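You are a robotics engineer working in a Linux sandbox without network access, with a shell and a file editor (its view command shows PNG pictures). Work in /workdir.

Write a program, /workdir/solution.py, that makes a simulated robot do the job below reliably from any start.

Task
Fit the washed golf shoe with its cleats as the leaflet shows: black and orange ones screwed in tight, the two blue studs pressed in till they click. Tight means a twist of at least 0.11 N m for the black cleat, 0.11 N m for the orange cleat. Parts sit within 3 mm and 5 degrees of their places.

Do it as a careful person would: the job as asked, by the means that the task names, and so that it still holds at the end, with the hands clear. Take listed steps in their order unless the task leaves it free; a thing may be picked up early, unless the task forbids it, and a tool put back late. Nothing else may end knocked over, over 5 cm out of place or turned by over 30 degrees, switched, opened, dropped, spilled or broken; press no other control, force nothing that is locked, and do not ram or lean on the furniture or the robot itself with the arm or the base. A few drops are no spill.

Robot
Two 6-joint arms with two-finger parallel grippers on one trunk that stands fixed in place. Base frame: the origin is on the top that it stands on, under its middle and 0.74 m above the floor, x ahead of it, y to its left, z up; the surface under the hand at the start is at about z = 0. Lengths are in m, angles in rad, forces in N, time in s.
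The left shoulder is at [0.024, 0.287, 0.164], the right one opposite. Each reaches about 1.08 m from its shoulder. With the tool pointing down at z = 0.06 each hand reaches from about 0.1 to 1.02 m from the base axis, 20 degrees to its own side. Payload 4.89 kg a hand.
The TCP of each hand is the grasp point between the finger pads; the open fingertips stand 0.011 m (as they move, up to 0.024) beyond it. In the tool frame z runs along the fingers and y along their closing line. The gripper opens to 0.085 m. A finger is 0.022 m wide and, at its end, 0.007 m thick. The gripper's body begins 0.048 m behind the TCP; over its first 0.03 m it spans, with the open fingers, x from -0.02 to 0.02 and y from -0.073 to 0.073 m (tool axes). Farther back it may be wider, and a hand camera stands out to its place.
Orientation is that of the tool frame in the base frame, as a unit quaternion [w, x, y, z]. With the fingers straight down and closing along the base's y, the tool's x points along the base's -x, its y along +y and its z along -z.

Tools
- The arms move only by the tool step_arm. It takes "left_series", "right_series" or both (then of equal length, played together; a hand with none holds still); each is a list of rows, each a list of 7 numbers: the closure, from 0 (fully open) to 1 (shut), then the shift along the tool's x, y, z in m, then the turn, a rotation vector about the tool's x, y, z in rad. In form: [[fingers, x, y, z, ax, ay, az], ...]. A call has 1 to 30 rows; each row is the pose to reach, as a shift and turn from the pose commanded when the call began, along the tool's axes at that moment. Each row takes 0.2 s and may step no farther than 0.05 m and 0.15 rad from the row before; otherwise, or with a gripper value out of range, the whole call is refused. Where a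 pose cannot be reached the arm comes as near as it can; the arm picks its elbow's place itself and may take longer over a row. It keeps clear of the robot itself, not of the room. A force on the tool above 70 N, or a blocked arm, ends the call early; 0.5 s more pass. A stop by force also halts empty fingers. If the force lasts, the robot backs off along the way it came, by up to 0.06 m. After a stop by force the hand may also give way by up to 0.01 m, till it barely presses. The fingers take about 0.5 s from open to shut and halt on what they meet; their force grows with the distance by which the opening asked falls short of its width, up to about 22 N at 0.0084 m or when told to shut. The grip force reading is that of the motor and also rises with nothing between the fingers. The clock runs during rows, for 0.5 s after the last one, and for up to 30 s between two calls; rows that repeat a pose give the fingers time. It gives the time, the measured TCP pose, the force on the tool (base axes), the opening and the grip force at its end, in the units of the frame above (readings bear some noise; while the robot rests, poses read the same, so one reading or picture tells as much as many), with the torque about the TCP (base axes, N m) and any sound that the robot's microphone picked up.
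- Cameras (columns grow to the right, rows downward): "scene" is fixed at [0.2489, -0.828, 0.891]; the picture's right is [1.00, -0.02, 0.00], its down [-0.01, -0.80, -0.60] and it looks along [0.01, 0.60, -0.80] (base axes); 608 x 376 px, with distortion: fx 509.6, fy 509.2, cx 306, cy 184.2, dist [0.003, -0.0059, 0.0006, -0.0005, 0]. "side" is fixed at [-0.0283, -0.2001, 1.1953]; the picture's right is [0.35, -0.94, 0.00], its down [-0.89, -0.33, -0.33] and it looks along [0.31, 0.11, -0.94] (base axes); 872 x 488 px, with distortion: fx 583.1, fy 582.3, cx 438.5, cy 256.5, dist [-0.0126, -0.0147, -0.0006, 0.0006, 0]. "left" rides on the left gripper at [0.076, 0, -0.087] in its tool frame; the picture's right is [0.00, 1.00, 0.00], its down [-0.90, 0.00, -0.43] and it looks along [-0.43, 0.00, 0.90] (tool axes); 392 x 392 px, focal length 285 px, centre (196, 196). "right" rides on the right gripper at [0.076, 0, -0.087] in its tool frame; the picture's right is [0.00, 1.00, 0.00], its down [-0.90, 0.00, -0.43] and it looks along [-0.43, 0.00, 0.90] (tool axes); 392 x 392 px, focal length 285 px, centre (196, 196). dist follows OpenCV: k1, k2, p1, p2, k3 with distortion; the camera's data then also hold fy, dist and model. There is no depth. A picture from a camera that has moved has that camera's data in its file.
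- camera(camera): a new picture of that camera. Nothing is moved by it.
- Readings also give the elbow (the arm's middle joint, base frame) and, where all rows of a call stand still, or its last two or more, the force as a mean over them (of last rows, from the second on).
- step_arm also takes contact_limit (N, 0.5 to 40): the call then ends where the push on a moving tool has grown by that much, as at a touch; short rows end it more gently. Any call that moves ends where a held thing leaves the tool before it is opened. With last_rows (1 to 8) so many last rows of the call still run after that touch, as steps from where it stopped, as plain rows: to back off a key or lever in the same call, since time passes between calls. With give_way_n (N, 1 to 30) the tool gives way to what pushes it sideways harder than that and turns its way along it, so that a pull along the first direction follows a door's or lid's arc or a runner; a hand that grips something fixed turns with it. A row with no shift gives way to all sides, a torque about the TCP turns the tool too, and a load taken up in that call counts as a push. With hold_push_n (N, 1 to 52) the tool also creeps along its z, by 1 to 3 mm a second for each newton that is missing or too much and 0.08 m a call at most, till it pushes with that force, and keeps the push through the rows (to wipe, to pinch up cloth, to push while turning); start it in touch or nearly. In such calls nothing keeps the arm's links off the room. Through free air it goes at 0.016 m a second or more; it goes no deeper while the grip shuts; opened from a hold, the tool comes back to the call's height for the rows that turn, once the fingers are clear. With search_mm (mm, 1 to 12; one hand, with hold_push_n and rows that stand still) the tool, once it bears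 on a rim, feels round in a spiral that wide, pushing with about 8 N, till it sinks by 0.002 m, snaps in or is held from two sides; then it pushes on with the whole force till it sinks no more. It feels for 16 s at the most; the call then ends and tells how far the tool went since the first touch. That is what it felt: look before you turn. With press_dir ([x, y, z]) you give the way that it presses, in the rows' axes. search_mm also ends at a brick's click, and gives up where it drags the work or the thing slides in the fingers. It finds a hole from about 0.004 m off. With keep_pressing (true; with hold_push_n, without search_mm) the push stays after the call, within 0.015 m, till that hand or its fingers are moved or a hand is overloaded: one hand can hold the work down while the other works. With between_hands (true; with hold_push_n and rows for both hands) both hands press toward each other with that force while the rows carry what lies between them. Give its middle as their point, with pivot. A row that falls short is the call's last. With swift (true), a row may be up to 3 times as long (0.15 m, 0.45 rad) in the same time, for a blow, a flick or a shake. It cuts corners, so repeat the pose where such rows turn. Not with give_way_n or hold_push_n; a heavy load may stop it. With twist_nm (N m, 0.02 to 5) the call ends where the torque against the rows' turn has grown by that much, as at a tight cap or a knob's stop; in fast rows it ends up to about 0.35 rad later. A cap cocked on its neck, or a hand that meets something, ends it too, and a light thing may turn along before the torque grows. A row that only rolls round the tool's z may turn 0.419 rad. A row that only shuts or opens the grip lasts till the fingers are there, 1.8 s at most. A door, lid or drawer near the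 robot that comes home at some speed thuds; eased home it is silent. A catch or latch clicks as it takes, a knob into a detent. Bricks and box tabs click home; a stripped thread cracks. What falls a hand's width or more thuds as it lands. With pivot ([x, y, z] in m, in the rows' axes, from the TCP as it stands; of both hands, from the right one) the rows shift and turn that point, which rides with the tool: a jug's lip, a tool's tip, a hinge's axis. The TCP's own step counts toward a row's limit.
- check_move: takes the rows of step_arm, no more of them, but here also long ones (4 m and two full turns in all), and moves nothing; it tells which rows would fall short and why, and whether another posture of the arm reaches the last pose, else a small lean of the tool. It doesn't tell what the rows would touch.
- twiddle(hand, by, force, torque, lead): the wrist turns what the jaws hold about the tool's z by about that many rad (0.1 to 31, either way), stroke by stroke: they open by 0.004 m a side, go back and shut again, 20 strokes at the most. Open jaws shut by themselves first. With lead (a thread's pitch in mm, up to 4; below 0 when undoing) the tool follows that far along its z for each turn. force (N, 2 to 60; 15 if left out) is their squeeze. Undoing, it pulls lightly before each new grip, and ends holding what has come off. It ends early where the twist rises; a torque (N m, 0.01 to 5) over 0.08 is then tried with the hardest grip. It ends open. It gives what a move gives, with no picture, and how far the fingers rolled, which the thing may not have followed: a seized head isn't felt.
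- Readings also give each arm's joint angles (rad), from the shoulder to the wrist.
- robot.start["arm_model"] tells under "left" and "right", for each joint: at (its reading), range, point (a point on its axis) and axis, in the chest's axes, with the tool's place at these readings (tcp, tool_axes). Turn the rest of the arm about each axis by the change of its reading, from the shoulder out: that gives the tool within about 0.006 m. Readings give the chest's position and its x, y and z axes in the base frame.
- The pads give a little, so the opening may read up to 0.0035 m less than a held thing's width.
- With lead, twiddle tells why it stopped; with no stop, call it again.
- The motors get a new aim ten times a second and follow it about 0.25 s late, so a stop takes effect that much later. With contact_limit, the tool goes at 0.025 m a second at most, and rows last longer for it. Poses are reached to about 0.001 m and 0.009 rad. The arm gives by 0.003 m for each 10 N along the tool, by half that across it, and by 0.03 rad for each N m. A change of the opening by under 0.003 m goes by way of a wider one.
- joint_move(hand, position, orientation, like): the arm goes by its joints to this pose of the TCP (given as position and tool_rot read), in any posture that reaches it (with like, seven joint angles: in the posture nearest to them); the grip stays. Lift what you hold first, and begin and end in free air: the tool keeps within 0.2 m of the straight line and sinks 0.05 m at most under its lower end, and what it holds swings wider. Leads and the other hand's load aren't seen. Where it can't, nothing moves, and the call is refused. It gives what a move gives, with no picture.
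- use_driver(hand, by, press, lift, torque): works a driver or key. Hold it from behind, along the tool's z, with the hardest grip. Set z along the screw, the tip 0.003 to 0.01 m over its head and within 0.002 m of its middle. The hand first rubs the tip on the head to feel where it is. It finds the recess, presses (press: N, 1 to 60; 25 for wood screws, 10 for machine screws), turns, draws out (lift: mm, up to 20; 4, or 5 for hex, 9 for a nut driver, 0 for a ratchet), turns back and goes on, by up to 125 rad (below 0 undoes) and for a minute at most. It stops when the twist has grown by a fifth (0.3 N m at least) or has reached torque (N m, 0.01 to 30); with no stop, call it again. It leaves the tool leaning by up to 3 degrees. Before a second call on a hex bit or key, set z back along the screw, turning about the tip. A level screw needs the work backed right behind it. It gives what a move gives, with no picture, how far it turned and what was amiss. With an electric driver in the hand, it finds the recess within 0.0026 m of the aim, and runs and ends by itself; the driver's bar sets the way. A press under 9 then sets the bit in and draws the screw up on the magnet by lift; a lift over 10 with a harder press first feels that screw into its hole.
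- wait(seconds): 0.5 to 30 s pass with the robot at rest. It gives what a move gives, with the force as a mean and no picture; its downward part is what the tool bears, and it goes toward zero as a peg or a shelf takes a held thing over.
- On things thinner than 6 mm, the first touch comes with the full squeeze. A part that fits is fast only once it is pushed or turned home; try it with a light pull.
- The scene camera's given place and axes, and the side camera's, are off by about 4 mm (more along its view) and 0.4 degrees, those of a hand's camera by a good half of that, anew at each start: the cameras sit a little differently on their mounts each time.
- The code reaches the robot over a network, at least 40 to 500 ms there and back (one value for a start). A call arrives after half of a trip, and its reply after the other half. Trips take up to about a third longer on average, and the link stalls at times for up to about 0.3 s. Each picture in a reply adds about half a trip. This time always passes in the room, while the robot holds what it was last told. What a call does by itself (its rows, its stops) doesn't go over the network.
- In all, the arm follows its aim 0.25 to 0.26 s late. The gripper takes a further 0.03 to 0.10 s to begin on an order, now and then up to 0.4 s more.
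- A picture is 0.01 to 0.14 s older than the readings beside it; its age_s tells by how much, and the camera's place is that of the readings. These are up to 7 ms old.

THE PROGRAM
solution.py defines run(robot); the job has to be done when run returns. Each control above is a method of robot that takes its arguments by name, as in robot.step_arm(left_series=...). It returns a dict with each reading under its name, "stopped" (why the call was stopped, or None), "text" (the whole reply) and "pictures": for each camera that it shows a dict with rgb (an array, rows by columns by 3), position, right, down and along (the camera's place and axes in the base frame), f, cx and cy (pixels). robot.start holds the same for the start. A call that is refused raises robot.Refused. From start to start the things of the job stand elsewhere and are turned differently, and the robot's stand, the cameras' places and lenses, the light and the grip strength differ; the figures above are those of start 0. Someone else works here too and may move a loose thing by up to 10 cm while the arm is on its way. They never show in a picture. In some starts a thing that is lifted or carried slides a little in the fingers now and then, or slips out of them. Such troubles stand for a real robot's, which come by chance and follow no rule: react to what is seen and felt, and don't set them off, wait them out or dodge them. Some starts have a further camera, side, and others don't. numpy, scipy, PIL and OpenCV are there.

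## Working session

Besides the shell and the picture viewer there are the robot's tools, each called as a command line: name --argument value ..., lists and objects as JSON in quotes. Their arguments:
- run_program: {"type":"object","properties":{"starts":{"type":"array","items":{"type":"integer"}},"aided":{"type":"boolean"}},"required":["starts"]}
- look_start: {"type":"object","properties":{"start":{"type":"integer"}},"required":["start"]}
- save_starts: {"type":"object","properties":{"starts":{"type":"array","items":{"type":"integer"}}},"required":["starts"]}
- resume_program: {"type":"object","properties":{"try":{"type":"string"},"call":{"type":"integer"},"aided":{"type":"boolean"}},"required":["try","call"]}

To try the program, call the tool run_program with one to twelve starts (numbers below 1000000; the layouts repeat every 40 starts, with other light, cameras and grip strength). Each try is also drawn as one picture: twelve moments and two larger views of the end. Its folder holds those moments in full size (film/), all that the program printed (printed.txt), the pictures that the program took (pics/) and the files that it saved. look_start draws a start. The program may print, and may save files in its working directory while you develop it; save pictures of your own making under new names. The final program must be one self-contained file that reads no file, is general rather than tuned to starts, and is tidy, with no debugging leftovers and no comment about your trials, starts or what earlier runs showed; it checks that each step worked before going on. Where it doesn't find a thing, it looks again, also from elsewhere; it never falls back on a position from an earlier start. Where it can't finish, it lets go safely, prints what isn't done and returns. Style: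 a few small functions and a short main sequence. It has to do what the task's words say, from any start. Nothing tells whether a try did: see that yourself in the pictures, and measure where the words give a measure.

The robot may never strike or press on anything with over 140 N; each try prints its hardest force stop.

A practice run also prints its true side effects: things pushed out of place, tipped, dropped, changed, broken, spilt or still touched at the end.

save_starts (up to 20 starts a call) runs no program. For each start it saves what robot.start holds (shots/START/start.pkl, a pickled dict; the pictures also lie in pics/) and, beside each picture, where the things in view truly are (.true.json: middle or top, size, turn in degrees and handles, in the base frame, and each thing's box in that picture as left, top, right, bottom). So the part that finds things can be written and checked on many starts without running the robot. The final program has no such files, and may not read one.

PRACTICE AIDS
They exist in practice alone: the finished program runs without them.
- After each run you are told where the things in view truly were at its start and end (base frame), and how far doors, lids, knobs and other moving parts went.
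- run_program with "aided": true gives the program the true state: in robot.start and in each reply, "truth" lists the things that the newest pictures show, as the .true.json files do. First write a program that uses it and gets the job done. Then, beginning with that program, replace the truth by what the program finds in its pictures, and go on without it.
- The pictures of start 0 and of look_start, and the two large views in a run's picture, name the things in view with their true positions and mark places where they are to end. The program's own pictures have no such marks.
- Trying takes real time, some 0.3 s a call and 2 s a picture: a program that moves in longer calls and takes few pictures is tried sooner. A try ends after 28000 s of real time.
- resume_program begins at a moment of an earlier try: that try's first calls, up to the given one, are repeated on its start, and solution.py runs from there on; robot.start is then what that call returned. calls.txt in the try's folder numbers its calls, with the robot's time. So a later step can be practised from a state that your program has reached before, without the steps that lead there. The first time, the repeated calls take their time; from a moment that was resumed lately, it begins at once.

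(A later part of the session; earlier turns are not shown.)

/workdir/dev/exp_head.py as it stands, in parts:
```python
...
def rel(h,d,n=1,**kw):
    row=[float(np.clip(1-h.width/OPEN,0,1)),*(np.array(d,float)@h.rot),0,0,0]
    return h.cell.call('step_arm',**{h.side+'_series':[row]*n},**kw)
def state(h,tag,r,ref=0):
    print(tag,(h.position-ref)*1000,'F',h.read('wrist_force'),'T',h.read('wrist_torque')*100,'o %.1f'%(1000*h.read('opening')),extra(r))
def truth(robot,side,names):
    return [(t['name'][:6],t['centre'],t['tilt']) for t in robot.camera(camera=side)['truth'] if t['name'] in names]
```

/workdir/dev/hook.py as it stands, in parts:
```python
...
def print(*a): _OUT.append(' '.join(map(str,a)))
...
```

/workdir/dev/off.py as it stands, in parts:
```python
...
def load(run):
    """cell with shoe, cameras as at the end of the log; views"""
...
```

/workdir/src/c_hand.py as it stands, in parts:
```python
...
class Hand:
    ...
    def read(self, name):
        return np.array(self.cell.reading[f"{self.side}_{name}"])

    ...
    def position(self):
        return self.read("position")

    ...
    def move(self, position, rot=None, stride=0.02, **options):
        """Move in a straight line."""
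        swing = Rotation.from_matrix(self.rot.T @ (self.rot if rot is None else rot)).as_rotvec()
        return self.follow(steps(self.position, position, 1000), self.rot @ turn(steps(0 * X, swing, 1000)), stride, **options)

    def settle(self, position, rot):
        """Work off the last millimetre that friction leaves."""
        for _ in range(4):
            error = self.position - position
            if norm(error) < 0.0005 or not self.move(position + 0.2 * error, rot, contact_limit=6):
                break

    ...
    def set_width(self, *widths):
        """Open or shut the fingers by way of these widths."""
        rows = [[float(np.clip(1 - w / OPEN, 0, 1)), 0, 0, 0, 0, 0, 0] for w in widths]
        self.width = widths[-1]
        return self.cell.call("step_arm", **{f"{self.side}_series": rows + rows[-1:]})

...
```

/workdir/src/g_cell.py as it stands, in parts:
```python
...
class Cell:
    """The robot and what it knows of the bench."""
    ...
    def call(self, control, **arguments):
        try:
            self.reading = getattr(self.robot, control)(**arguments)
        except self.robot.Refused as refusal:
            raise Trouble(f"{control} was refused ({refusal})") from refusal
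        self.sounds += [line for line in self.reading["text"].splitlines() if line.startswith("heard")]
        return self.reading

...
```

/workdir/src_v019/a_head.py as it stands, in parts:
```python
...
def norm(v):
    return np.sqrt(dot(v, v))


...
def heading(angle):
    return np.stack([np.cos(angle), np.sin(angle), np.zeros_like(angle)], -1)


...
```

```bash
cd /workdir && cat src/i_job.py; cat tmp/g2.py; cat tmp/r2.py; cat dev/off.py; cat dev/exp.sh dev/exp_head.py
```

```text
# ---------------------------------------------------------------- the job

LEAFLET = [("black", "middle 1"), ("black", "middle 2"), ("black", "front 1"), ("black", "front 2"),
           ("orange", "heel 1"), ("orange", "heel 2"), ("blue", "heel"), ("blue", "toe")]
TWIST = 0.2  # N m, well over the 0.11 that counts as tight
PITCH = 1.0  # mm
NUDGES = 0.0012 * np.array([0 * X, X, -X, Y, -Y, 2 * X, -2 * X])


def over(hand, centre, leave_out=None):
    """Ways for a hand to come straight down on a part whose middle is there."""
    rots = tool_rots(15, [0.0])
    positions = np.tile(centre + GRIP_DEPTH * Z, (len(rots), 1))
    return approaches(hand, positions, rots, 0.0, CLEAT.width + PLAY, hand.obstacles(leave_out))


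def can_turn(hand, socket):
    """Whether a hand has room to turn all the way round over a socket."""
    gaps = clearance(hand.side, inverse(hand.side, socket + 0.04 * Z, tool_rots(15, [0.0])), CLEAT.width + PLAY, hand.obstacles())
    return (gaps > 0.005).sum() >= len(gaps) - 2


def feel(hand, position, rot):
    """Come straight down through a place till the held part meets something, and tell the hand's height there."""
    hand.move(hand.position + max(0, position[2] + 0.005 - hand.position[2]) * Z, rot)
    hand.move(position + 0.005 * Z, rot, 0.005, contact_limit=6)
    hand.settle(position + 0.005 * Z, rot)
    hand.move(position - 0.008 * Z, rot, 0.002, contact_limit=4)
    print(f'  feel {(hand.position-position)*1000} f {hand.read("wrist_force")}')#DEV
    hand.check_load()
    return hand.position[2]


def insert(hand, socket, rot):
    """Feel with the held part's stem for the top of a socket, and then for its hole."""
    on_top = socket + hand.load.model.tip * Z - rot @ hand.load.centre
    on_top[2] = feel(hand, on_top + 0.0075 * rot @ Y, rot)
    if not any(feel(hand, on_top + rot @ nudge, rot) < on_top[2] - 0.0017 for nudge in NUDGES):
        raise Trouble(f"the {hand.load.colour} part didn't go into its socket")


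def screw(hand, socket):
    """Turn the cleat between the fingers. Tell whether it got tight, with the fingertips clear of the socket."""
    for _ in range(2):
        text = hand.cell.call("twiddle", hand=hand.side, by=30, lead=PITCH, torque=TWIST)["text"]
        hand.load, hand.width = None, max(float(hand.read("opening")), CLEAT.width + PLAY)
        print(f'  screwed {hand.position*1000} {hand.read("opening")}')#DEV
        if "stopped" in text:
            break
    return "rose to the torque asked for" in text and hand.position[2] > socket[2] + FINGERTIP


def press(hand, force):
    """Press the stud under the hand home. Tell whether it has clicked in and not come out since."""
    hand.move(hand.position - 0.012 * Z, stride=0.001, contact_limit=force)
    print(f'  pressed {hand.position*1000} f {hand.read("wrist_force")}')#DEV
    if hand.load:
        let_go(hand)
    clicks = [sound for sound in hand.cell.sounds if "snap" in sound or "pop" in sound]
    return bool(clicks) and "snap" in clicks[-1]


def fetch(cell, colour):
    """Get a part, straight along the fingers, into a hand that can work the socket. Return that hand."""
    for _ in range(5):
        part = find(cell, colour)
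        hand = pick(cell, part)
        if hand in cell.fitters and part.upright and hand.load.axis[2] < -0.9995:
            return hand
        put_down(hand)
    raise Trouble(f"no {colour} part stands so that it can be picked up straight")


def fit_new(cell, colour, socket):
    """Fetch a part, put it into the socket and fasten it. Tell whether that felt right."""
    hand = fetch(cell, colour)
    with close_in(cell, over(hand, socket + hand.load.model.tip * Z), 0) as way:
        if not shows(hand.look(), hand.load.carried(hand.position, hand.rot)):
            raise Trouble(f"the {colour} part has shifted in the fingers")
        cell.sounds.clear()
        insert(hand, socket, way.rot)
        return screw(hand, socket) if hand.load.model is CLEAT else press(hand, 6)


def fasten_again(cell, part, socket):
    """Fasten a part that stands in its socket. Tell whether that felt right."""
    cleat = part.model is CLEAT
    options = sorted(option for hand in cell.fitters for option in over(hand, part.centre, part))
    with close_in(cell, options, CLEAT.width + PLAY if cleat else 0) as way:
        position = way.position + (0 if cleat else 0.014) * Z
        if not way.hand.move(position, way.rot, 0.004, contact_limit=5):
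            return False
        way.hand.settle(position, way.rot)
        return screw(way.hand, socket) if cleat else press(way.hand, 11)


def recover(cell):
    """Get the hand empty after trouble; if a part has fallen, look for it."""
    hand = cell.active
    if hand.holds():
        put_down(hand)
    elif hand.load:
        let_go(hand)
        look_round(cell, hand.position)


def fit_socket(cell, colour, socket):
    """Give a socket its part, and see that this sits flush. Tell whether it worked."""
    home = Part(colour, socket + MODELS[colour].underside * Z)
    cell.fitters = [hand for hand in cell.hands if can_turn(hand, socket)] or cell.hands
    standing = None
    for _ in range(14):
        try:
            recover(cell)
            fast = fasten_again(cell, standing, socket) if standing else fit_new(cell, colour, socket)
            seen = inspect(cell, home)
            in_socket = seen and seen.upright and norm((seen.centre - home.centre)[:2]) < 0.003
            if fast and in_socket and seen.centre[2] < home.centre[2] + 0.002:
                cell.fitted.append(home)
                return True
            standing = seen if in_socket else home if fast else None
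            if seen and not standing:
                cell.parts.append(seen)
        except Trouble as trouble:
            print(f"Trying again: {trouble}.")
    return False


def leave(cell):
    """Put down anything that is held and take the hands clear."""
    for _ in range(3):
        try:
            recover(cell)
            for hand in cell.hands:
                hand.park()
            return
        except Trouble as trouble:
            print(f"While clearing away: {trouble}.")


def run(robot):
    cell, to_do = Cell(robot), list(LEAFLET)
    try:
        survey(cell)
        while to_do and fit_socket(cell, to_do[0][0], cell.place(SOCKETS[to_do[0][1]])):
            to_do.pop(0)
    except (Trouble, Missing) as reason:
        print(f"Stopped: {reason}.")
    leave(cell)
    print("Not done: " + ", ".join(f"{colour} in {name}" for colour, name in to_do) if to_do else "All cleats and studs are fitted.")
src=open('tmp/g1.py').read()
exec(src[:src.index('for s in range(40)')])
def scene(s):
    cell=Cell(R); sh=[t for t in T[s] if t['name']=='golf shoe'][0]
    cell.set_shoe(np.array(sh['centre'])*[1,1,0],np.eye(3)); cell.tall=[]
    for t in T[s]:
        c=np.array(t['centre'])
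        if 'rack' in t['name']: cell.racks.append(Box((-.047,-.047,0),(.047,.047,.014),0,c*[1,1,0],turn(Z*np.radians(t['yaw']))))
        if t['name']=='leaflet':
            r=turn(Z*np.radians(t['yaw']+90)); cell.tall.append(Box((-0.005, -0.215, 0), (0.18, 0.215, LEAFLET_LENGTH),0,c*[1,1,0]-r@[0.0965,0,0],r@turn(LEAFLET_LEAN*Y)))
        if t['name'] in('black cleat','orange cleat','blue push-in stud'):
            p=Part(t['name'].split()[0],c); p.tilt=t['tilt']; cell.parts.append(p)
    if s==39: cell.parts[[p.tilt for p in cell.parts].index(42)].rot=pointing(slant(110,42))
    return cell
def explain(cell,part):
    print(part.colour,part.centre*1000,part.tilt,'rel',(part.centre-cell.origin)*1000)
    rots, lean = tool_rots(np.arange(0, 360, 5), np.radians(np.arange(-180, 180, 2.5)))
    rots = pointing(part.axis) @ rots
    rots = rots[rots[:, 2, 2] < -0.2]
    slope = rots[:, 2, :1]
    offsets = -0.007 * slope * X + (GRIP_DEPTH - 0.002 * abs(slope)) * Z
    P = part.centre - np.einsum("nij,nj->ni", rots, offsets); w=part.model.width+PLAY
    for h in cell.hands:
        ob=h.obstacles(part); names=['table','wall','foot','bracket','pole','head','heel','mid','toe','col','plate','tabs']+['tall']*len(cell.tall)+['rack']*len(cell.racks)+[p.colour for p in cell.parts if p is not part]+['other']*9
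        q=inverse(h.side,P,rots); g=clearance(h.side,q,w,ob); i=g.argmax()
        def lim(p,r):
            q=inverse(h.side,p,r)[None]
            return sorted([(round(1000*float(clearance(h.side,q,w,[o])[0]),1),n) for o,n in zip(ob,names)]+[(round(1000*float(clearance(h.side,q,w,[])[0]),1),'self')])[:3]
        print('  ',h.side,(g>0).sum(),'z',rots[i][:,2],'x',rots[i][:,0],lim(P[i],rots[i]))
        if g[i]>-.002: print('      back',[lim(P[i]-d*rots[i][:,2],rots[i])[0] for d in(.01,.022,.035,.05)],'up',[lim(P[i]+d*Z,rots[i])[0] for d in(.01,.022,.035,.05)])
if __name__=='__main__':
  for s,k in((6,1),(39,0),(39,3),(24,4),(12,4),(36,5)):
    cell=scene(s); print(s,end=' '); explain(cell,cell.parts[k])
__name__='x'
exec(open('tmp/g2.py').read())
import os
# hard standoffs
if not os.path.exists('tmp/hard.pkl'):
    H=[]
    for s in range(40):
        cell=scene(s)
        for k,p in enumerate(cell.parts):
            if room(cell,p)>.06 and min(b.distance(p.centre[None]*[1,1,0]+.12*Z).min() for b in cell.shoe)>.04: continue
            o=min(o for h in cell.hands for o in grasps(h,p))
            H.append((s,k,o.hand.side,inverse(o.hand.side,o.standoff,o.rot),o.cost))
    pickle.dump(H,open('tmp/hard.pkl','wb'))
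H=pickle.load(open('tmp/hard.pkl','rb')); print(len(H))
from collections import Counter
C=Counter(); tt=0
for s,k,side,q,cost in H:
    if (s,k) not in((24,4),(32,3),(36,7),(13,6),(6,1)): continue
    cell=scene(s); h=cell.hands[side=='left']; ob=h.obstacles(cell.parts[k])
    g=inverse(side,free_spots(h)[0]+.08*Z,DOWN)
    r=[]
    for e in range(4):
        t0=time.time(); path=route(side,q,g,.032,ob,[PARKED],e); r.append((0 if path is None else len(path),round(time.time()-t0,1)))
        if path is not None: break
    C[e if path is not None else 'fail']+=1
    if e: print(s,k,side,'%.1f'%cost,r,flush=True)
print(C)
import pickle,time,sys,glob
from itertools import combinations
sys.path.insert(0,'tmp')
from mont import mont
exec(''.join(open(f).read() for f in sorted(glob.glob('src/*.py'))))
np.set_printoptions(precision=3,suppress=True,linewidth=200)
def _true(p): return ''
class Fake: pass
def load(run):
    """cell with shoe, cameras as at the end of the log; views"""
    L=pickle.load(open(run+'/log.pkl','rb'))
    R=Fake(); R.start=L[0]['read']; cell=Cell(R); V=[]
    st=L[-1]['state']; cell.set_shoe(st['origin'],st['rot'])
    for h,(b,m,t) in zip(cell.hands,st['hands']): h.bias,h.mount,h.table_colour=b,m,t
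    for n,l in enumerate(L):
        cell.reading=l['read']; v=View(l,cell.hands[l['side']=='left']); v.tag=l['tag']; v.now=l['now']; v.read=l['read']; v.n=n; v.load=l['load']; V.append(v)
    return cell,V
def furnish(cell,V):
    S=[v for v in V[:26] if v.tag in('survey','under','sole')]
    cell.tall=find_leaflet([v for v in S if v.tag=='survey'],cell.shoe)+find_carton([v for v in S if v.tag=='survey'],cell.shoe)
    cell.racks=find_racks(S,cell.shoe+cell.tall); note_parts(cell,S)
def drawbox(im,v,b,col=(0,0,255)):
    for i,j in combinations(range(8),2):
        if bin(i^j).count('1')==1:
            P=steps(b.core[i],b.core[j],20); P=P[(P-v.position)@v.axes[2]>0.03]
            if len(P)>1: cv2.polylines(im,[np.int32(v.project(P).round())],False,col,1)
def bgr(v): return v.image[...,::-1].astype(np.uint8).copy()
#!/bin/bash
cd /workdir; cat src/*.py dev/exp_head.py "$1" > solution.py; python -m py_compile solution.py

np.set_printoptions(precision=1,suppress=True,linewidth=200)
def _true(p): return ''
def extra(r):
    import re
    L=[l for l in r['text'].split('\n') if not l.startswith(('clock','left_','right_','chest','head pan','left joints','right joints','hardest','stops so'))]
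    return ' '.join(l[:70] for l in L)
def stepto(h,p,rot=None,n=1,**kw):
    rot=h.rot if rot is None else rot
    return h.cell.call('step_arm',**h.series(np.array([p]*n),np.array([rot]*n)),**kw)
def rel(h,d,n=1,**kw):
    row=[float(np.clip(1-h.width/OPEN,0,1)),*(np.array(d,float)@h.rot),0,0,0]
    return h.cell.call('step_arm',**{h.side+'_series':[row]*n},**kw)
def state(h,tag,r,ref=0):
    print(tag,(h.position-ref)*1000,'F',h.read('wrist_force'),'T',h.read('wrist_torque')*100,'o %.1f'%(1000*h.read('opening')),extra(r))
def truth(robot,side,names):
    return [(t['name'][:6],t['centre'],t['tilt']) for t in robot.camera(camera=side)['truth'] if t['name'] in names]
```

```bash
cd /workdir && cat dev/e1.py; echo ------; cat dev/e2.py; ls runs | tail -20; head -c 2500 runs/021*/printed.txt; sed -n 385,400p runs/020_start119/calls.txt | cut -c1-200
```

```text
def run(robot):
    cell=Cell(robot); h=cell.hands[1]; h.width=0
    print(h.position*1000,h.rot[:,0],h.rot[:,2]*100,truth(robot,'left',('orange cleat','golf shoe')))
    ref=h.position
    for i in range(26):
        r=rel(h,(0,0,-.003 if i==0 else -.0007),2); state(h,i,r,ref)
        if 'pop' in r['text'] or norm(h.read('wrist_force'))>45: break
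    print(truth(robot,'left',('orange cleat','golf shoe')))
------
WIDTH,STRIDE,SPREAD,N=0,.002,.0012,60
def run(robot):
    cell=Cell(robot); h=cell.hands[1]; h.width=0
    rot=turn(Z*np.radians(0))@Rotation.from_quat([.5,.8660254,0,0]).as_matrix()
    seat=np.array([.2826,.1377,.1907]); rng=np.random.default_rng(1); out=[]
    if WIDTH: h.set_width(WIDTH)
    for i in range(N):
        d=np.r_[rng.uniform(-SPREAD,SPREAD,2),0] if i else np.array([-.0005,.0003,0])
        if i:
            h.move(h.position*[1,1,0]+Z*(seat[2]+.005),rot,.005,contact_limit=15)
            h.move(seat+d+.005*Z,rot,.005,contact_limit=6); h.settle(seat+d+.005*Z,rot)
        a=h.position-seat
        h.move(seat+d-.008*Z,rot,STRIDE,contact_limit=4)
        out.append('(%.1f %.1f: %.1f)'%(a[0]*1000,a[1]*1000,(h.position[2]-seat[2])*1000))
        if cell.sounds or h.read('opening')<.02: break
    print(len(out),cell.sounds,h.read('opening'),*out)
    print(truth(robot,'left',('orange cleat','golf shoe')))
017_start42
017_start79
018_start6
019_start0
019_start2
019_start9
020_start119
020_start2
020_start41
020_start45
020_start46
020_start51
020_start52
020_start64
020_start68
020_start75
020_start76
020_start9
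021_start119
022_start119
[281.8 137.1 196.4] [-0.5  0.9 -0. ] [   0.7   -0.4 -100. ] [('orange', [0.282, 0.136, 0.173], 1), ('orange', [0.233, 0.138, 0.162], 0), ('golf s', [0.258, 0.069, 0.105], 0)]
0 [-0.3 -0.2 -2.9] F [ 0.9 -0.1  0.3] T [1. 0. 1.] o 23.0 
1 [-0.1 -0.1 -4.1] F [0.4 0.4 0.4] T [-1. -1. -2.] o 23.0 
2 [ 0.7 -0.5 -4.9] F [ 1.  -0.6 -0.8] T [ 1.  2. -2.] o 23.0 
3 [ 0.8 -0.6 -6. ] F [-1.  -0.9 -1. ] T [ 1. -1.  1.] o 23.0 
4 [ 0.8 -0.5 -6.3] F [0.  0.9 2.2] T [ 0.  2. -2.] o 23.0 
5 [ 0.8  0.6 -8. ] F [ 0.4  3.6 -0.6] T [ 9. -1.  1.] o 23.0 
6 [ 0.8  0.6 -8. ] F [2.  3.5 1.3] T [10. -6. -2.] o 23.0 
7 [ 0.8  0.6 -8. ] F [1.  3.5 4.7] T [10. -2.  1.] o 23.0 
8 [ 0.7  0.7 -8.1] F [ 1.9 -0.3  5.2] T [ 5. -1. -2.] o 23.0 
9 [ 0.7  0.7 -8.1] F [ 3.  -0.9  5.2] T [ 3. -3.  3.] o 23.0 
10 [ 0.8  0.7 -8.1] F [-1.4  2.1  8.9] T [ 5. -2. -1.] o 23.0 
11 [ 0.7  0.7 -8.1] F [ 0.4  0.  10.1] T [ 3. -5.  0.] o 23.0 
12 [ 0.8  0.7 -8.1] F [-2.2  2.1 10.8] T [5. 3. 1.] o 23.0 
13 [ 0.8  0.7 -8.1] F [-2.8  1.9 14.4] T [10. -3.  0.] o 23.0 
14 [ 0.8  0.7 -8.1] F [-3.3  2.  14.1] T [3. 0. 1.] o 23.0 
15 [ 0.8  0.7 -8.1] F [-2.8  3.2 16.9] T [5. 3. 2.] o 23.0 
16 [ 0.8  0.7 -8.1] F [-3.1  6.  20.2] T [11. 10.  2.] o 23.0 
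17 [ 0.8  0.6 -8.1] F [-2.6  5.7 19.8] T [ 9.  3. -1.] o 23.0 
18 [ 0.8  0.6 -8.1] F [-2.7  6.4 21.5] T [15.  6.  6.] o 23.0 
19 [ 0.8  0.6 -8.1] F [-3.1  7.2 23.6] T [12.  5. -4.] o 23.0 
20 [ 0.7  0.6 -8.2] F [-3.1  6.6 24.1] T [18.  0. -1.] o 23.0 
21 [ 0.7  0.6 -8.2] F [-5.1  7.  26.7] T [16.  4.  0.] o 23.0 
22 [ 0.7  0.7 -8.3] F [-5.6  8.7 32. ] T [24. 12.  4.] o 23.0 
23 [ 0.8  0.8 -8.3] F [-6.4  4.3 29.8] T [14. 16.  0.] o 23.0 
24 [ 0.7  0.8 -8.4] F [-7.1  4.8 32.3] T [12. 15.  3.] o 23.0 
25 [ 0.7  0.9 -8.4] F [-8.6  6.  34.7] T [13. 21.  4.] o 23.0 
[('orange', [0.283, 0.138, 0.165], 0), ('orange', [0.234, 0.138, 0.162], 0), ('golf s', [0.258, 0.069, 0.105], 0)]
385 1396.2 s step_arm
386 1397.6 s step_arm
387 1399.2 s step_arm
388 1400.6 s step_arm
389 1402.0 s step_arm
390 1403.4 s step_arm
391 1404.8 s step_arm
392 1406.4 s step_arm
393 1407.8 s step_arm
394 1409.1 s step_arm
395 1410.5 s step_arm
396 1411.9 s step_arm
397 1414.5 s step_arm
398 1438.9 s twiddle
399 1442.1 s step_arm
400 1444.5 s step_arm
```

```bash
cd /workdir && grep -n "pop" -B6 -A3 runs/020_start119/out.txt | head -30 | cut -c1-200
cat > dev/e3.py <<'E'
def run(robot):
    cell=Cell(robot); h=cell.hands[1]; h.width=0
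    ref=h.position
    h.move(ref-.013*Z,h.rot,.002,contact_limit=4); state(h,'in',cell.reading,ref)
    for i in range(14):
        r=rel(h,(0,0,.001),2); state(h,'up%d'%i,r,ref)
        if 'pop' in r['text'] or h.read('opening')<.02 or h.position[2]-ref[2]>-.0045: break
    print(truth(robot,'left',('orange cleat','golf shoe')))
    h.set_width(.032); h.move(ref*[1,1,0]+[.0008,.0006,ref[2]-.008],h.rot,.002); h.settle(ref+[.0008,.0006,-.008],h.rot)
    r=cell.call('twiddle',hand='left',by=30,lead=1,torque=.2); state(h,'tw',r,ref)
    h.set_width(0)
    for i in range(22):
        r=rel(h,(0.0005,0,0),2); state(h,'x%d'%i,r,ref)
        if 'pop' in r['text'] or h.read('opening')<.02 or norm(h.read('wrist_force'))>60: break
    print(truth(robot,'left',('orange cleat','golf shoe')))
E
dev/exp.sh dev/e3.py
```

```text
128-    shows 85 off 0.1 [-0.1 -0.1 -2. ] score 0.81
129-  settled [-0.4  0.1  0. ]
130-  gripped 23.2 load [-0.1  0.  22.5] [ 0. -0. -1.] 86 TRUE d [0.8 0.3 0. ] tilt 1
131-  close_in left cost 1.2 at [282.1 138.  190.1] z [   0.    0. -100.] t=1384.5
132-    shows 87 off 0.0 [0. 0. 0.] score 0.55
133-  feel [-1.1  0.2  0.6] f [0.2 0.2 0. ]
134:   [392|1406.4] step heard: pop stopped in row 5 (left hand): the force on the tool changed by as much as was asked; the commanded pose now lies on the row's line, as far along as the tool got
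135-  feel [ 0.3  0.1 -1. ] f [ 0.6 -0.3  0.9]
136-  feel [ 0.2  0.9 -5.5] f [0.2 0.5 1.7]
137-   [398|1438.9] twid fingers rolled: 2.321 strokes: 3 stopped: the grip shut on nothing
```

resume_program --try "runs/020_start119" --call 391 --aided true

```text
start 119: the program ran to its end; ended at 1516 s after 36 calls; force stops 0; side effects: golf orange4 is still touched; picture: runs/023_start119/film.png
truly, at the start (base frame, m): black cleat middle [0.27, 0.018, 0.01], turned 105.0 degrees; black cleat middle [0.137, 0.13, 0.01], turned -66.0 degrees; black cleat middle [0.328, 0.031, 0.01], turned 31.0 degrees; black cleat middle [0.223, -0.035, 0.011], turned 75.0 degrees; orange cleat middle [0.265, 0.458, 0.01], turned 78.0 degrees; orange cleat middle [0.118, -0.197, 0.01], turned -144.0 degrees; blue push-in stud middle [0.203, 0.04, 0.009], turned 145.0 degrees; blue push-in stud middle [0.269, -0.268, 0.009], turned -175.0 degrees; golf shoe middle [0.258, 0.069, 0.105], turned -90.0 degrees; leaflet middle [0.486, -0.168, 0.133], turned -84.0 degrees
truly, at the end (base frame, m): black cleat middle [0.286, 0.048, 0.162], turned 135.0 degrees; black cleat middle [0.23, 0.048, 0.162], turned -71.0 degrees; black cleat middle [0.227, -0.002, 0.161], turned -54.0 degrees; black cleat middle [0.283, -0.002, 0.161], turned -99.0 degrees; orange cleat middle [0.283, 0.138, 0.162], turned 92.0 degrees; orange cleat middle [0.234, 0.138, 0.162], turned -96.0 degrees; blue push-in stud middle [0.203, 0.04, 0.009], turned 145.0 degrees; blue push-in stud middle [0.269, -0.268, 0.009], turned -175.0 degrees; golf shoe middle [0.258, 0.069, 0.105], turned -90.0 degrees; cleat rack middle [0.238, 0.335, 0.007], turned -90.0 degrees; stud rack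 middle [0.227, -0.1, 0.007], turned -70.0 degrees; leaflet middle [0.487, -0.169, 0.133], turned -84.0 degrees
in [ 0.4  1.1 -8.2] F [ 1.3  1.  -0.5] T [ 10. -10.   1.] o 23.0 stopped in row 5 (left hand): the force on the tool changed by as much
up0 [ 0.1  0.7 -6.2] F [ 1.9  4.4 -0.2] T [12. -2.  2.] o 23.0 
up1 [ 0.4  0.6 -6.3] F [-0.7  5.7  0.6] T [15. -1. -3.] o 23.0 
up2 [ 1.  -1.  -4.3] F [-1.  -0.9 -0.8] T [ 1. -1.  1.] o 23.0 
[('orange', [0.283, 0.136, 0.169], 0), ('orange', [0.233, 0.138, 0.162], 0), ('golf s', [0.258, 0.069, 0.105], 0)]
tw [  0.8   1.2 -10.8] F [0.  0.2 0.6] T [1. 1. 0.] o 34.7 fingers rolled: 19.199 strokes: 9 stopped: the twist at the wrist rose to the torque asked for
x0 [  0.8   1.2 -10.7] F [-1.  -3.6 -0.7] T [-1. -1. -1.] o 23.2 
x1 [  0.9   1.2 -10.7] F [-2.9  1.6  0.6] T [1. 4. 0.] o 23.2 
x2 [  0.9   1.2 -10.7] F [-5.  -1.9  1.3] T [4. 0. 1.] o 23.2 
x3 [  0.9   1.2 -10.7] F [-8.  -0.7  2.5] T [ 6.  4. -4.] o 23.2 
x4 [  1.    1.2 -10.7] F [-10.   -5.1   2.5] T [6. 6. 4.] o 23.2 
x5 [  1.1   1.2 -10.7] F [-12.2  -1.6   2.6] T [ 7. 16. -3.] o 23.2 
x6 [  1.1   1.2 -10.7] F [-11.4  -1.4   3.1] T [ 9. 17. -5.] o 23.2 
x7 [  1.2   1.2 -10.7] F [-15.9  -1.1   2.8] T [ 7. 26. -6.] o 23.2 
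x8 [  1.2   1.2 -10.7] F [-14.5  -1.2   3. ] T [ 5. 26. -4.] o 23.2 
x9 [  1.2   1.2 -10.7] F [-17.4  -5.2   1.3] T [ 9. 19. -7.] o 23.2 
x10 [  1.3   1.2 -10.7] F [-20.1  -1.8   3.7] T [ 8. 30. -3.] o 23.2 
x11 [  1.3   1.2 -10.7] F [-20.   -2.2   4.6] T [ 1. 43.  0.] o 23.2 
x12 [  1.3   1.2 -10.7] F [-20.5  -1.7   4.3] T [  6.  30. -11.] o 23.2 
x13 [  1.3   1.2 -10.7] F [-19.6  -2.5   3.6] T [ 3. 34. -8.] o 23.2 
x14 [  1.3   1.1 -10.4] F [-23.9   0.2   4.3] T [ 4. 43. -9.] o 23.2 
x15 [  1.3   1.1 -10.4] F [-22.6  -0.7   5.4] T [ 1. 46. -7.] o 23.2 
x16 [  1.4   1.1 -10.4] F [-25.4   0.4   6.1] T [ 1. 52. -6.] o 23.2 
x17 [  1.5   1.  -10.4] F [-27.9   1.3   4.3] T [10. 58. -7.] o 23.2 
x18 [  1.5   1.  -10.4] F [-28.5   2.6   6.7] T [ 9. 62. -7.] o 23.2 
x19 [  1.6   1.  -10.5] F [-33.2  -0.5   7.4] T [ 11.  64. -11.] o 23.2 
x20 [  1.7   1.  -10.5] F [-36.7   1.    5.4] T [ 14.  71. -10.] o 23.2 
x21 [  1.8   1.  -10.5] F [-37.8  -1.4   4.2] T [ 16.  70. -14.] o 23.2 
[('orange', [0.283, 0.138, 0.162], 0), ('orange', [0.234, 0.138, 0.162], 0), ('golf s', [0.258, 0.069, 0.105], 0)]
```

```bash
cd /workdir && cat > dev/e4.py <<'E'
WIDTH=0
def run(robot):
    cell=Cell(robot); h=cell.hands[1]; h.width=0
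    rot=Rotation.from_quat([.5,.8660254,0,0]).as_matrix()
    seat=np.array([.2826,.1383,.1907]); rng=np.random.default_rng(1)
    if WIDTH: h.set_width(WIDTH)
    for i in range(40):
        d=rot@Y*(0.0008+.0002*(i//4))*(1 if i%2 else -1)
        h.move(seat+d+.010*Z,rot,.005,contact_limit=15)
        for z in (.007,.005,.0035,.002): h.move(seat+d+z*Z,rot,.005,contact_limit=6)
        a=(h.position-seat)@rot
        h.move(seat+d-.008*Z,rot,.002,contact_limit=4)
        b=(h.position-seat)@rot; f=h.read('wrist_force')@rot
        print(i,'%.1f'%(d@rot@Y*1000),a*1000,b*1000,f,cell.sounds,'%.1f'%(1000*h.read('opening')))
        if cell.sounds or h.read('opening')<.02: break
        if b[2]>.0015: h.move(seat-.002*Z,rot,.002,contact_limit=8)
        h.move(h.position+.006*Z,rot,.002,contact_limit=8)
        if i%8==7: print(truth(robot,'left',('orange cleat',))[0],h.position[2])
    print(truth(robot,'left',('orange cleat','golf shoe')))
E
dev/exp.sh dev/e4.py
```

```text
(no output)
```

resume_program --try "runs/020_start119" --call 391 --aided true

```text
start 119: the program ran to its end; ended at 1507 s after 75 calls; force stops 0; side effects: golf orange4 is still touched; picture: runs/024_start119/film.png
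truly, at the start (base frame, m): black cleat middle [0.27, 0.018, 0.01], turned 105.0 degrees; black cleat middle [0.137, 0.13, 0.01], turned -66.0 degrees; black cleat middle [0.328, 0.031, 0.01], turned 31.0 degrees; black cleat middle [0.223, -0.035, 0.011], turned 75.0 degrees; orange cleat middle [0.265, 0.458, 0.01], turned 78.0 degrees; orange cleat middle [0.118, -0.197, 0.01], turned -144.0 degrees; blue push-in stud middle [0.203, 0.04, 0.009], turned 145.0 degrees; blue push-in stud middle [0.269, -0.268, 0.009], turned -175.0 degrees; golf shoe middle [0.258, 0.069, 0.105], turned -90.0 degrees; leaflet middle [0.486, -0.168, 0.133], turned -84.0 degrees
truly, at the end (base frame, m): black cleat middle [0.286, 0.048, 0.162], turned 135.0 degrees; black cleat middle [0.23, 0.048, 0.162], turned -71.0 degrees; black cleat middle [0.227, -0.002, 0.161], turned -54.0 degrees; black cleat middle [0.283, -0.002, 0.161], turned -99.0 degrees; orange cleat middle [0.283, 0.138, 0.165], turned 119.0 degrees; orange cleat middle [0.234, 0.138, 0.162], turned -96.0 degrees; blue push-in stud middle [0.203, 0.04, 0.009], turned 145.0 degrees; blue push-in stud middle [0.269, -0.268, 0.009], turned -175.0 degrees; golf shoe middle [0.258, 0.069, 0.105], turned -90.0 degrees; cleat rack middle [0.238, 0.335, 0.007], turned -90.0 degrees; stud rack middle [0.227, -0.1, 0.007], turned -70.0 degrees; leaflet middle [0.487, -0.169, 0.133], turned -84.0 degrees
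0 -0.8 [-0.  -1.5 -1.5] [ 0.4 -0.2  2.5] [-0.1  0.3 -0.6] [] 23.0
1 0.8 [-1.7  2.1 -2. ] [-1.   1.3  0.4] [ 0.3 -0.7 -1.2] [] 23.0
2 -0.8 [-0.3  0.1 -2. ] [-0.  -0.4  2.4] [1.5 1.7 0. ] [] 23.0
3 0.8 [-0.2  0.1 -2.9] [ 0.2 -0.1  2.1] [-0.6  0.8 -0.4] [] 23.0
4 -1.0 [ 1.2 -0.3 -1.8] [-0.1 -0.4  1.7] [ 0.3  0.7 -0.6] [] 23.0
5 1.0 [ 1.1  1.  -1.7] [0.  0.  0.9] [-1.   0.3  2.8] [] 23.0
6 -1.0 [ 0.2 -1.8 -2.1] [ 0.  -0.7 -1.3] [0.9 2.2 0.1] [] 23.0
7 1.0 [ 0.7  0.4 -1.8] [ 0.1 -0.3  0.5] [-0.2 -1.1 -0.9] [] 23.0
('orange', [0.283, 0.138, 0.165], 0) 0.1906
8 -1.2 [ 0.1 -0.8 -1.8] [ 0.3 -0.3 -0.4] [-1.1  5.6 -0.2] [] 23.0
9 1.2 [ 0.2  0.4 -1.7] [ 0.1  0.  -3.5] [ 2.6 -5.4 -5.7] [] 18.7
[('orange', [0.283, 0.138, 0.165], 0), ('orange', [0.234, 0.138, 0.162], 0), ('golf s', [0.258, 0.069, 0.105], 0)]
```

```bash
cd /workdir && ls runs/020_start119 | head; sed -n 1,3p runs/020_start119/calls.txt; sed -n 380,393p runs/020_start119/calls.txt | tr '\n' ';'
cat > dev/e5.py <<'E'
WIDTH=0
def run(robot):
    cell=Cell(robot); h=cell.hands[1]; h.width=0
    rot=Rotation.from_quat([.5,.8660254,0,0]).as_matrix()
    seat=np.array([.2821,.1380,.1907])
    if WIDTH: h.set_width(WIDTH)
    h.move(seat-.008*Z,rot,.002,contact_limit=4); state(h,'in',cell.reading,seat)
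    print(truth(robot,'left',('orange cleat','golf shoe')))
E
dev/exp.sh dev/e5.py
```

```text
calls.txt
film
film.png
log.pkl
out.txt
pics
printed.txt
solution.py
1 3.9 s step_arm
2 7.7 s step_arm
3 7.8 s camera
380 1389.3 s step_arm;381 1390.7 s step_arm;382 1392.0 s step_arm;383 1393.4 s step_arm;384 1394.8 s step_arm;385 1396.2 s step_arm;386 1397.6 s step_arm;387 1399.2 s step_arm;388 1400.6 s step_arm;389 1402.0 s step_arm;390 1403.4 s step_arm;391 1404.8 s step_arm;392 1406.4 s step_arm;393 1407.8 s step_arm;
```

resume_program --try "runs/020_start119" --call 391 --aided true

```text
start 119: the program ran to its end; ended at 1407 s after 2 calls; force stops 0; side effects: golf orange4 is still touched; picture: runs/025_start119/film.png
truly, at the start (base frame, m): black cleat middle [0.27, 0.018, 0.01], turned 105.0 degrees; black cleat middle [0.137, 0.13, 0.01], turned -66.0 degrees; black cleat middle [0.328, 0.031, 0.01], turned 31.0 degrees; black cleat middle [0.223, -0.035, 0.011], turned 75.0 degrees; orange cleat middle [0.265, 0.458, 0.01], turned 78.0 degrees; orange cleat middle [0.118, -0.197, 0.01], turned -144.0 degrees; blue push-in stud middle [0.203, 0.04, 0.009], turned 145.0 degrees; blue push-in stud middle [0.269, -0.268, 0.009], turned -175.0 degrees; golf shoe middle [0.258, 0.069, 0.105], turned -90.0 degrees; leaflet middle [0.486, -0.168, 0.133], turned -84.0 degrees
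truly, at the end (base frame, m): black cleat middle [0.286, 0.048, 0.162], turned 135.0 degrees; black cleat middle [0.23, 0.048, 0.162], turned -71.0 degrees; black cleat middle [0.227, -0.002, 0.161], turned -54.0 degrees; black cleat middle [0.283, -0.002, 0.161], turned -99.0 degrees; orange cleat middle [0.283, 0.138, 0.165], turned 112.0 degrees; orange cleat middle [0.234, 0.138, 0.162], turned -96.0 degrees; blue push-in stud middle [0.203, 0.04, 0.009], turned 145.0 degrees; blue push-in stud middle [0.269, -0.268, 0.009], turned -175.0 degrees; golf shoe middle [0.258, 0.069, 0.105], turned -90.0 degrees; cleat rack middle [0.238, 0.335, 0.007], turned -90.0 degrees; stud rack middle [0.227, -0.1, 0.007], turned -70.0 degrees; leaflet middle [0.487, -0.169, 0.133], turned -84.0 degrees
in [ 0.2  0.4 -2.5] F [-0.4  0.3  1.1] T [ 8. -5.  2.] o 23.0 stopped in row 5 (left hand): the force on the tool changed by as much
[('orange', [0.283, 0.138, 0.165], 0), ('orange', [0.234, 0.138, 0.162], 0), ('golf s', [0.258, 0.069, 0.105], 0)]
```

```bash
cd /workdir && cat > dev/e6.py <<'E'
WIDTH,STRIDE,N=0,.005,150
def run(robot):
    cell=Cell(robot); h=cell.hands[1]; h.width=0
    rot=Rotation.from_quat([.5,.8660254,0,0]).as_matrix()
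    seat=np.array([.2826,.1383,.1907]); rng=np.random.default_rng(1); out=[]; ins=0
    for i in range(N):
        d=heading(rng.uniform(0,6.28))*rng.uniform(.0005,.0014)
        h.width=WIDTH
        h.move(seat+d+.005*Z,rot,.005)
        a=(h.position-seat)@rot
        h.move(seat+d-.008*Z,rot,STRIDE,contact_limit=4)
        b=(h.position-seat)@rot
        out.append('(%.1f %.1f: %.1f)'%(a[0]*1000,a[1]*1000,b[2]*1000))
        if cell.sounds or h.read('opening')<.02: break
        if b[2]>.0015:
            ins+=1
            h.set_width(.03); h.move(seat-.0025*Z,rot,.002)
            r=cell.call('twiddle',hand='left',by=-3,lead=-1); h.width=0
            if i<3: state(h,'tw',r,seat)
            if cell.sounds or h.read('opening')>.025: state(h,'tw',r,seat); break
        h.move(h.position+.005*Z,None,.003,contact_limit=8)
    print(len(out),ins,cell.sounds,h.read('opening'),*out[-12:])
    print(truth(robot,'left',('orange cleat','golf shoe')))
E
dev/exp.sh dev/e6.py
```

```text
(no output)
```

resume_program --try "runs/020_start119" --call 391 --aided true

```text
start 119: the program ran to its end; ended at 1428 s after 6 calls; force stops 0; side effects: none; picture: runs/026_start119/film.png
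truly, at the start (base frame, m): black cleat middle [0.27, 0.018, 0.01], turned 105.0 degrees; black cleat middle [0.137, 0.13, 0.01], turned -66.0 degrees; black cleat middle [0.328, 0.031, 0.01], turned 31.0 degrees; black cleat middle [0.223, -0.035, 0.011], turned 75.0 degrees; orange cleat middle [0.265, 0.458, 0.01], turned 78.0 degrees; orange cleat middle [0.118, -0.197, 0.01], turned -144.0 degrees; blue push-in stud middle [0.203, 0.04, 0.009], turned 145.0 degrees; blue push-in stud middle [0.269, -0.268, 0.009], turned -175.0 degrees; golf shoe middle [0.258, 0.069, 0.105], turned -90.0 degrees; leaflet middle [0.486, -0.168, 0.133], turned -84.0 degrees
truly, at the end (base frame, m): black cleat middle [0.286, 0.048, 0.162], turned 135.0 degrees; black cleat middle [0.23, 0.048, 0.162], turned -71.0 degrees; black cleat middle [0.227, -0.002, 0.161], turned -54.0 degrees; black cleat middle [0.283, -0.002, 0.161], turned -99.0 degrees; orange cleat middle [0.282, 0.138, 0.165], turned 115.0 degrees; orange cleat middle [0.233, 0.138, 0.162], turned -96.0 degrees; blue push-in stud middle [0.203, 0.04, 0.009], turned 145.0 degrees; blue push-in stud middle [0.269, -0.268, 0.009], turned -175.0 degrees; golf shoe middle [0.258, 0.069, 0.105], turned -90.0 degrees; cleat rack middle [0.238, 0.335, 0.007], turned -90.0 degrees; stud rack middle [0.227, -0.1, 0.007], turned -70.0 degrees; leaflet middle [0.487, -0.169, 0.133], turned -84.0 degrees
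tw [ 0.  -0.4 -0.6] F [-0.4 -0.1 -0.5] T [4. 1. 1.] o 34.9 fingers rolled: -3.002 strokes: 3
tw [ 0.  -0.4 -0.6] F [-0.4 -0.1 -0.5] T [4. 1. 1.] o 34.9 fingers rolled: -3.002 strokes: 3
1 1 [] 0.0349 (1.3 -1.8: 2.6)
[('orange', [0.282, 0.138, 0.165], 0), ('orange', [0.233, 0.138, 0.162], 0), ('golf s', [0.258, 0.069, 0.105], 0)]
```

```bash
cd /workdir && cat > dev/e6.py <<'E'
WIDTH,STRIDE,N=0,.005,150
def run(robot):
    cell=Cell(robot); h=cell.hands[1]; h.width=0
    rot=Rotation.from_quat([.5,.8660254,0,0]).as_matrix()
    seat=np.array([.2826,.1383,.1907]); rng=np.random.default_rng(1); out=[]; ins=0
    for i in range(N):
        d=heading(rng.uniform(0,6.28))*rng.uniform(.0003,.001)
        h.width=WIDTH
        h.move(seat+d+.005*Z,rot,.005)
        a=(h.position-seat)@rot
        h.move(seat+d-.008*Z,rot,STRIDE,contact_limit=4)
        b=(h.position-seat)@rot
        out.append('(%.1f %.1f: %.1f)'%(a[0]*1000,a[1]*1000,b[2]*1000))
        if cell.sounds or h.read('opening')<.02: break
        if norm(b[:2])<.0008 and b[2]>.0005:
            ins+=1
            h.set_width(.03); h.move(seat-.0028*Z,rot,.002); h.set_width(0)
        h.move(h.position+.007*Z,None,.001)
        if cell.sounds: out.append('LIFT'); break
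    print(len(out),ins,cell.sounds,h.read('opening'),*out[-30:])
    print(truth(robot,'left',('orange cleat','golf shoe')))
E
dev/exp.sh dev/e6.py
```

```text
(no output)
```

resume_program --try "runs/020_start119" --call 391 --aided true

```text
start 119: the program ran to its end; ended at 1855 s after 282 calls; force stops 0; side effects: golf orange4 is still touched; picture: runs/027_start119/film.png
truly, at the start (base frame, m): black cleat middle [0.27, 0.018, 0.01], turned 105.0 degrees; black cleat middle [0.137, 0.13, 0.01], turned -66.0 degrees; black cleat middle [0.328, 0.031, 0.01], turned 31.0 degrees; black cleat middle [0.223, -0.035, 0.011], turned 75.0 degrees; orange cleat middle [0.265, 0.458, 0.01], turned 78.0 degrees; orange cleat middle [0.118, -0.197, 0.01], turned -144.0 degrees; blue push-in stud middle [0.203, 0.04, 0.009], turned 145.0 degrees; blue push-in stud middle [0.269, -0.268, 0.009], turned -175.0 degrees; golf shoe middle [0.258, 0.069, 0.105], turned -90.0 degrees; leaflet middle [0.486, -0.168, 0.133], turned -84.0 degrees
truly, at the end (base frame, m): black cleat middle [0.286, 0.048, 0.162], turned 135.0 degrees; black cleat middle [0.23, 0.048, 0.162], turned -71.0 degrees; black cleat middle [0.227, -0.002, 0.161], turned -54.0 degrees; black cleat middle [0.283, -0.002, 0.161], turned -99.0 degrees; orange cleat middle [0.283, 0.138, 0.165], turned 111.0 degrees; orange cleat middle [0.234, 0.138, 0.162], turned -96.0 degrees; blue push-in stud middle [0.203, 0.04, 0.009], turned 145.0 degrees; blue push-in stud middle [0.269, -0.268, 0.009], turned -175.0 degrees; golf shoe middle [0.258, 0.069, 0.105], turned -90.0 degrees; cleat rack middle [0.238, 0.335, 0.007], turned -90.0 degrees; stud rack middle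 [0.227, -0.1, 0.007], turned -70.0 degrees; leaflet middle [0.487, -0.169, 0.133], turned -84.0 degrees
58 36 [] 0.0001 (-1.4 -0.2: 3.1) (-1.5 -0.3: 2.7) (1.2 -0.7: 2.3) (-1.0 -0.8: 2.4) (-1.1 1.2: 2.2) (1.4 0.4: 0.7) (0.1 -0.4: 2.1) (-1.2 -0.6: 3.2) (-1.5 -0.5: 1.8) (0.1 -0.3: 1.8) (0.1 -0.8: 2.2) (-0.9 -0.6: 3.8) (-0.8 -0.1: 1.6) (0.9 -0.5: 1.9) (-0.4 -0.1: 1.7) (-0.8 0.1: 1.6) (0.7 -0.9: 3.6) (-0.5 -1.3: 2.2) (0.8 0.1: 2.2) (0.9 -0.1: 1.8) (-0.2 0.7: 0.4) (0.8 0.6: 0.2) (0.2 0.2: 0.1) (-0.8 0.7: -0.1) (-1.2 0.1: -0.3) (-0.2 -0.0: -0.4) (-0.4 0.1: -0.4) (1.1 -0.7: -0.7) (0.5 1.0: -3.3) (0.3 1.0: -7.7)
[('orange', [0.283, 0.138, 0.165], 0), ('orange', [0.234, 0.138, 0.162], 0), ('golf s', [0.258, 0.069, 0.105], 0)]
```

```bash
cd /workdir; sed -i 's/N=0,.005,150/N=0,.002,260/; s/if norm(b\[:2\])<.0008 and b\[2\]>.0005:/if norm(b[:2])<.0008 and b[2]>-.0015 or b[2]>.0012:/; s/seat-.0028\*Z,rot,.002)/seat-.003*Z,rot,.002)/' dev/e6.py; dev/exp.sh dev/e6.py
```

```text
(no output)
```

resume_program --try "runs/020_start119" --call 391 --aided true

```text
start 119: the program ran to its end; ended at 1631 s after 138 calls; force stops 0; side effects: golf orange4 is still touched; picture: runs/028_start119/film.png
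truly, at the start (base frame, m): black cleat middle [0.27, 0.018, 0.01], turned 105.0 degrees; black cleat middle [0.137, 0.13, 0.01], turned -66.0 degrees; black cleat middle [0.328, 0.031, 0.01], turned 31.0 degrees; black cleat middle [0.223, -0.035, 0.011], turned 75.0 degrees; orange cleat middle [0.265, 0.458, 0.01], turned 78.0 degrees; orange cleat middle [0.118, -0.197, 0.01], turned -144.0 degrees; blue push-in stud middle [0.203, 0.04, 0.009], turned 145.0 degrees; blue push-in stud middle [0.269, -0.268, 0.009], turned -175.0 degrees; golf shoe middle [0.258, 0.069, 0.105], turned -90.0 degrees; leaflet middle [0.486, -0.168, 0.133], turned -84.0 degrees
truly, at the end (base frame, m): black cleat middle [0.286, 0.048, 0.162], turned 135.0 degrees; black cleat middle [0.23, 0.048, 0.162], turned -71.0 degrees; black cleat middle [0.227, -0.002, 0.161], turned -54.0 degrees; black cleat middle [0.283, -0.002, 0.161], turned -99.0 degrees; orange cleat middle [0.282, 0.138, 0.165], turned 107.0 degrees; orange cleat middle [0.233, 0.138, 0.162], turned -96.0 degrees; blue push-in stud middle [0.203, 0.04, 0.009], turned 145.0 degrees; blue push-in stud middle [0.269, -0.268, 0.009], turned -175.0 degrees; golf shoe middle [0.258, 0.069, 0.105], turned -90.0 degrees; cleat rack middle [0.238, 0.335, 0.007], turned -90.0 degrees; stud rack middle [0.227, -0.1, 0.007], turned -70.0 degrees; leaflet middle [0.487, -0.169, 0.133], turned -84.0 degrees
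27 19 [] 0.0002 (0.5 -1.2: 2.2) (0.6 0.1: 2.1) (0.2 -0.1: -0.4) (-0.3 -0.4: 2.7) (-0.9 0.4: 2.4) (0.4 -0.6: 2.5) (1.1 0.6: 1.9) (0.5 0.6: 1.9) (0.6 0.1: 1.8) (-0.8 0.4: 2.1) (-0.3 0.7: 2.5) (0.6 -1.4: 2.1) (-1.8 0.3: 4.1) (0.7 0.4: 2.1) (0.5 0.9: 1.1) (1.2 -0.7: 2.0) (0.1 0.3: 2.8) (0.6 -0.5: 2.7) (-0.0 -0.7: 2.3) (0.1 0.2: 3.1) (-0.9 -1.0: -2.9) (0.4 -0.1: -2.8) (-0.1 -1.3: -1.6) (-0.2 -0.3: -2.2) (0.4 0.9: -1.2) (-0.2 0.7: -1.2) (-0.0 0.2: -7.8)
[('orange', [0.283, 0.138, 0.165], 0), ('orange', [0.233, 0.138, 0.162], 0), ('golf s', [0.258, 0.069, 0.105], 0)]
```

```bash
cd /workdir; cat tmp/g1.py | head -20; python - <<'E'
import pickle,glob,numpy as np
np.set_printoptions(precision=2,suppress=True,linewidth=200)
Q=[];P=[]
for f in sorted(glob.glob('shots/*/start.pkl')):
    s=pickle.load(open(f,'rb'))
    Q.append([s['right_joint angles'],s['left_joint angles']]);P.append([s['right_position'],s['left_position']])
Q=np.array(Q);P=np.array(P);print(len(Q));print(Q.min(0));print(Q.max(0));print(P.min(0));print(P.max(0))
E
```

```text
import pickle,time,sys,glob
exec(''.join(open(f).read() for f in sorted(glob.glob('src/*.py'))))
np.set_printoptions(precision=2,suppress=True,linewidth=200)
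T=pickle.load(open('tmp/truth40.pkl','rb'))
class R: start={f'{s}_{k}':v for s in('left','right') for k,v in(('position',[.4,0,.4]),('joint angles',np.insert(PARKED,2,0)))}
for s in range(40):
    cell=Cell(R); sh=[t for t in T[s] if t['name']=='golf shoe'][0]
    cell.set_shoe(np.array(sh['centre'])*[1,1,0],np.eye(3)); cell.tall=[]
    for t in T[s]:
        c=np.array(t['centre'])
        if 'rack' in t['name']: cell.racks.append(Box((-.047,-.047,0),(.047,.047,.014),0,c*[1,1,0],turn(Z*np.radians(t['yaw']))))
        if t['name']=='leaflet':
            r=turn(Z*np.radians(t['yaw']+90)); cell.tall.append(Box((-0.005, -0.215, 0), (0.18, 0.215, LEAFLET_LENGTH),0,c*[1,1,0]-r@[0.0965,0,0],r@turn(LEAFLET_LEAN*Y)))
        if t['name'] in('black cleat','orange cleat','blue push-in stud'): cell.parts.append(Part(t['name'].split()[0],c))
    out=[];t0=time.time()
    for p in cell.parts:
        o=sorted((o for h in cell.hands for o in grasps(h,p)),key=lambda o:o[0])
        out.append('%.1f%s%d'%(o[0][0],o[0][1].side[0],np.degrees(np.arccos(min(1,-o[0][4][2,2])))) if o else 'NONE')
    dt=(time.time()-t0)/8
    sw=[]
40
[[-0.46 -0.63  0.    1.11  1.15  1.57 -0.46]
 [-0.87 -0.45  0.    0.96  1.16  1.57 -0.87]]
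[[0.71 0.3  0.   1.78 1.59 1.57 0.71]
 [0.61 0.41 0.   1.79 1.54 1.57 0.61]]
[[ 0.27 -0.44  0.33]
 [ 0.37 -0.03  0.36]]
[[0.59 0.04 0.46]
 [0.58 0.62 0.46]]
```

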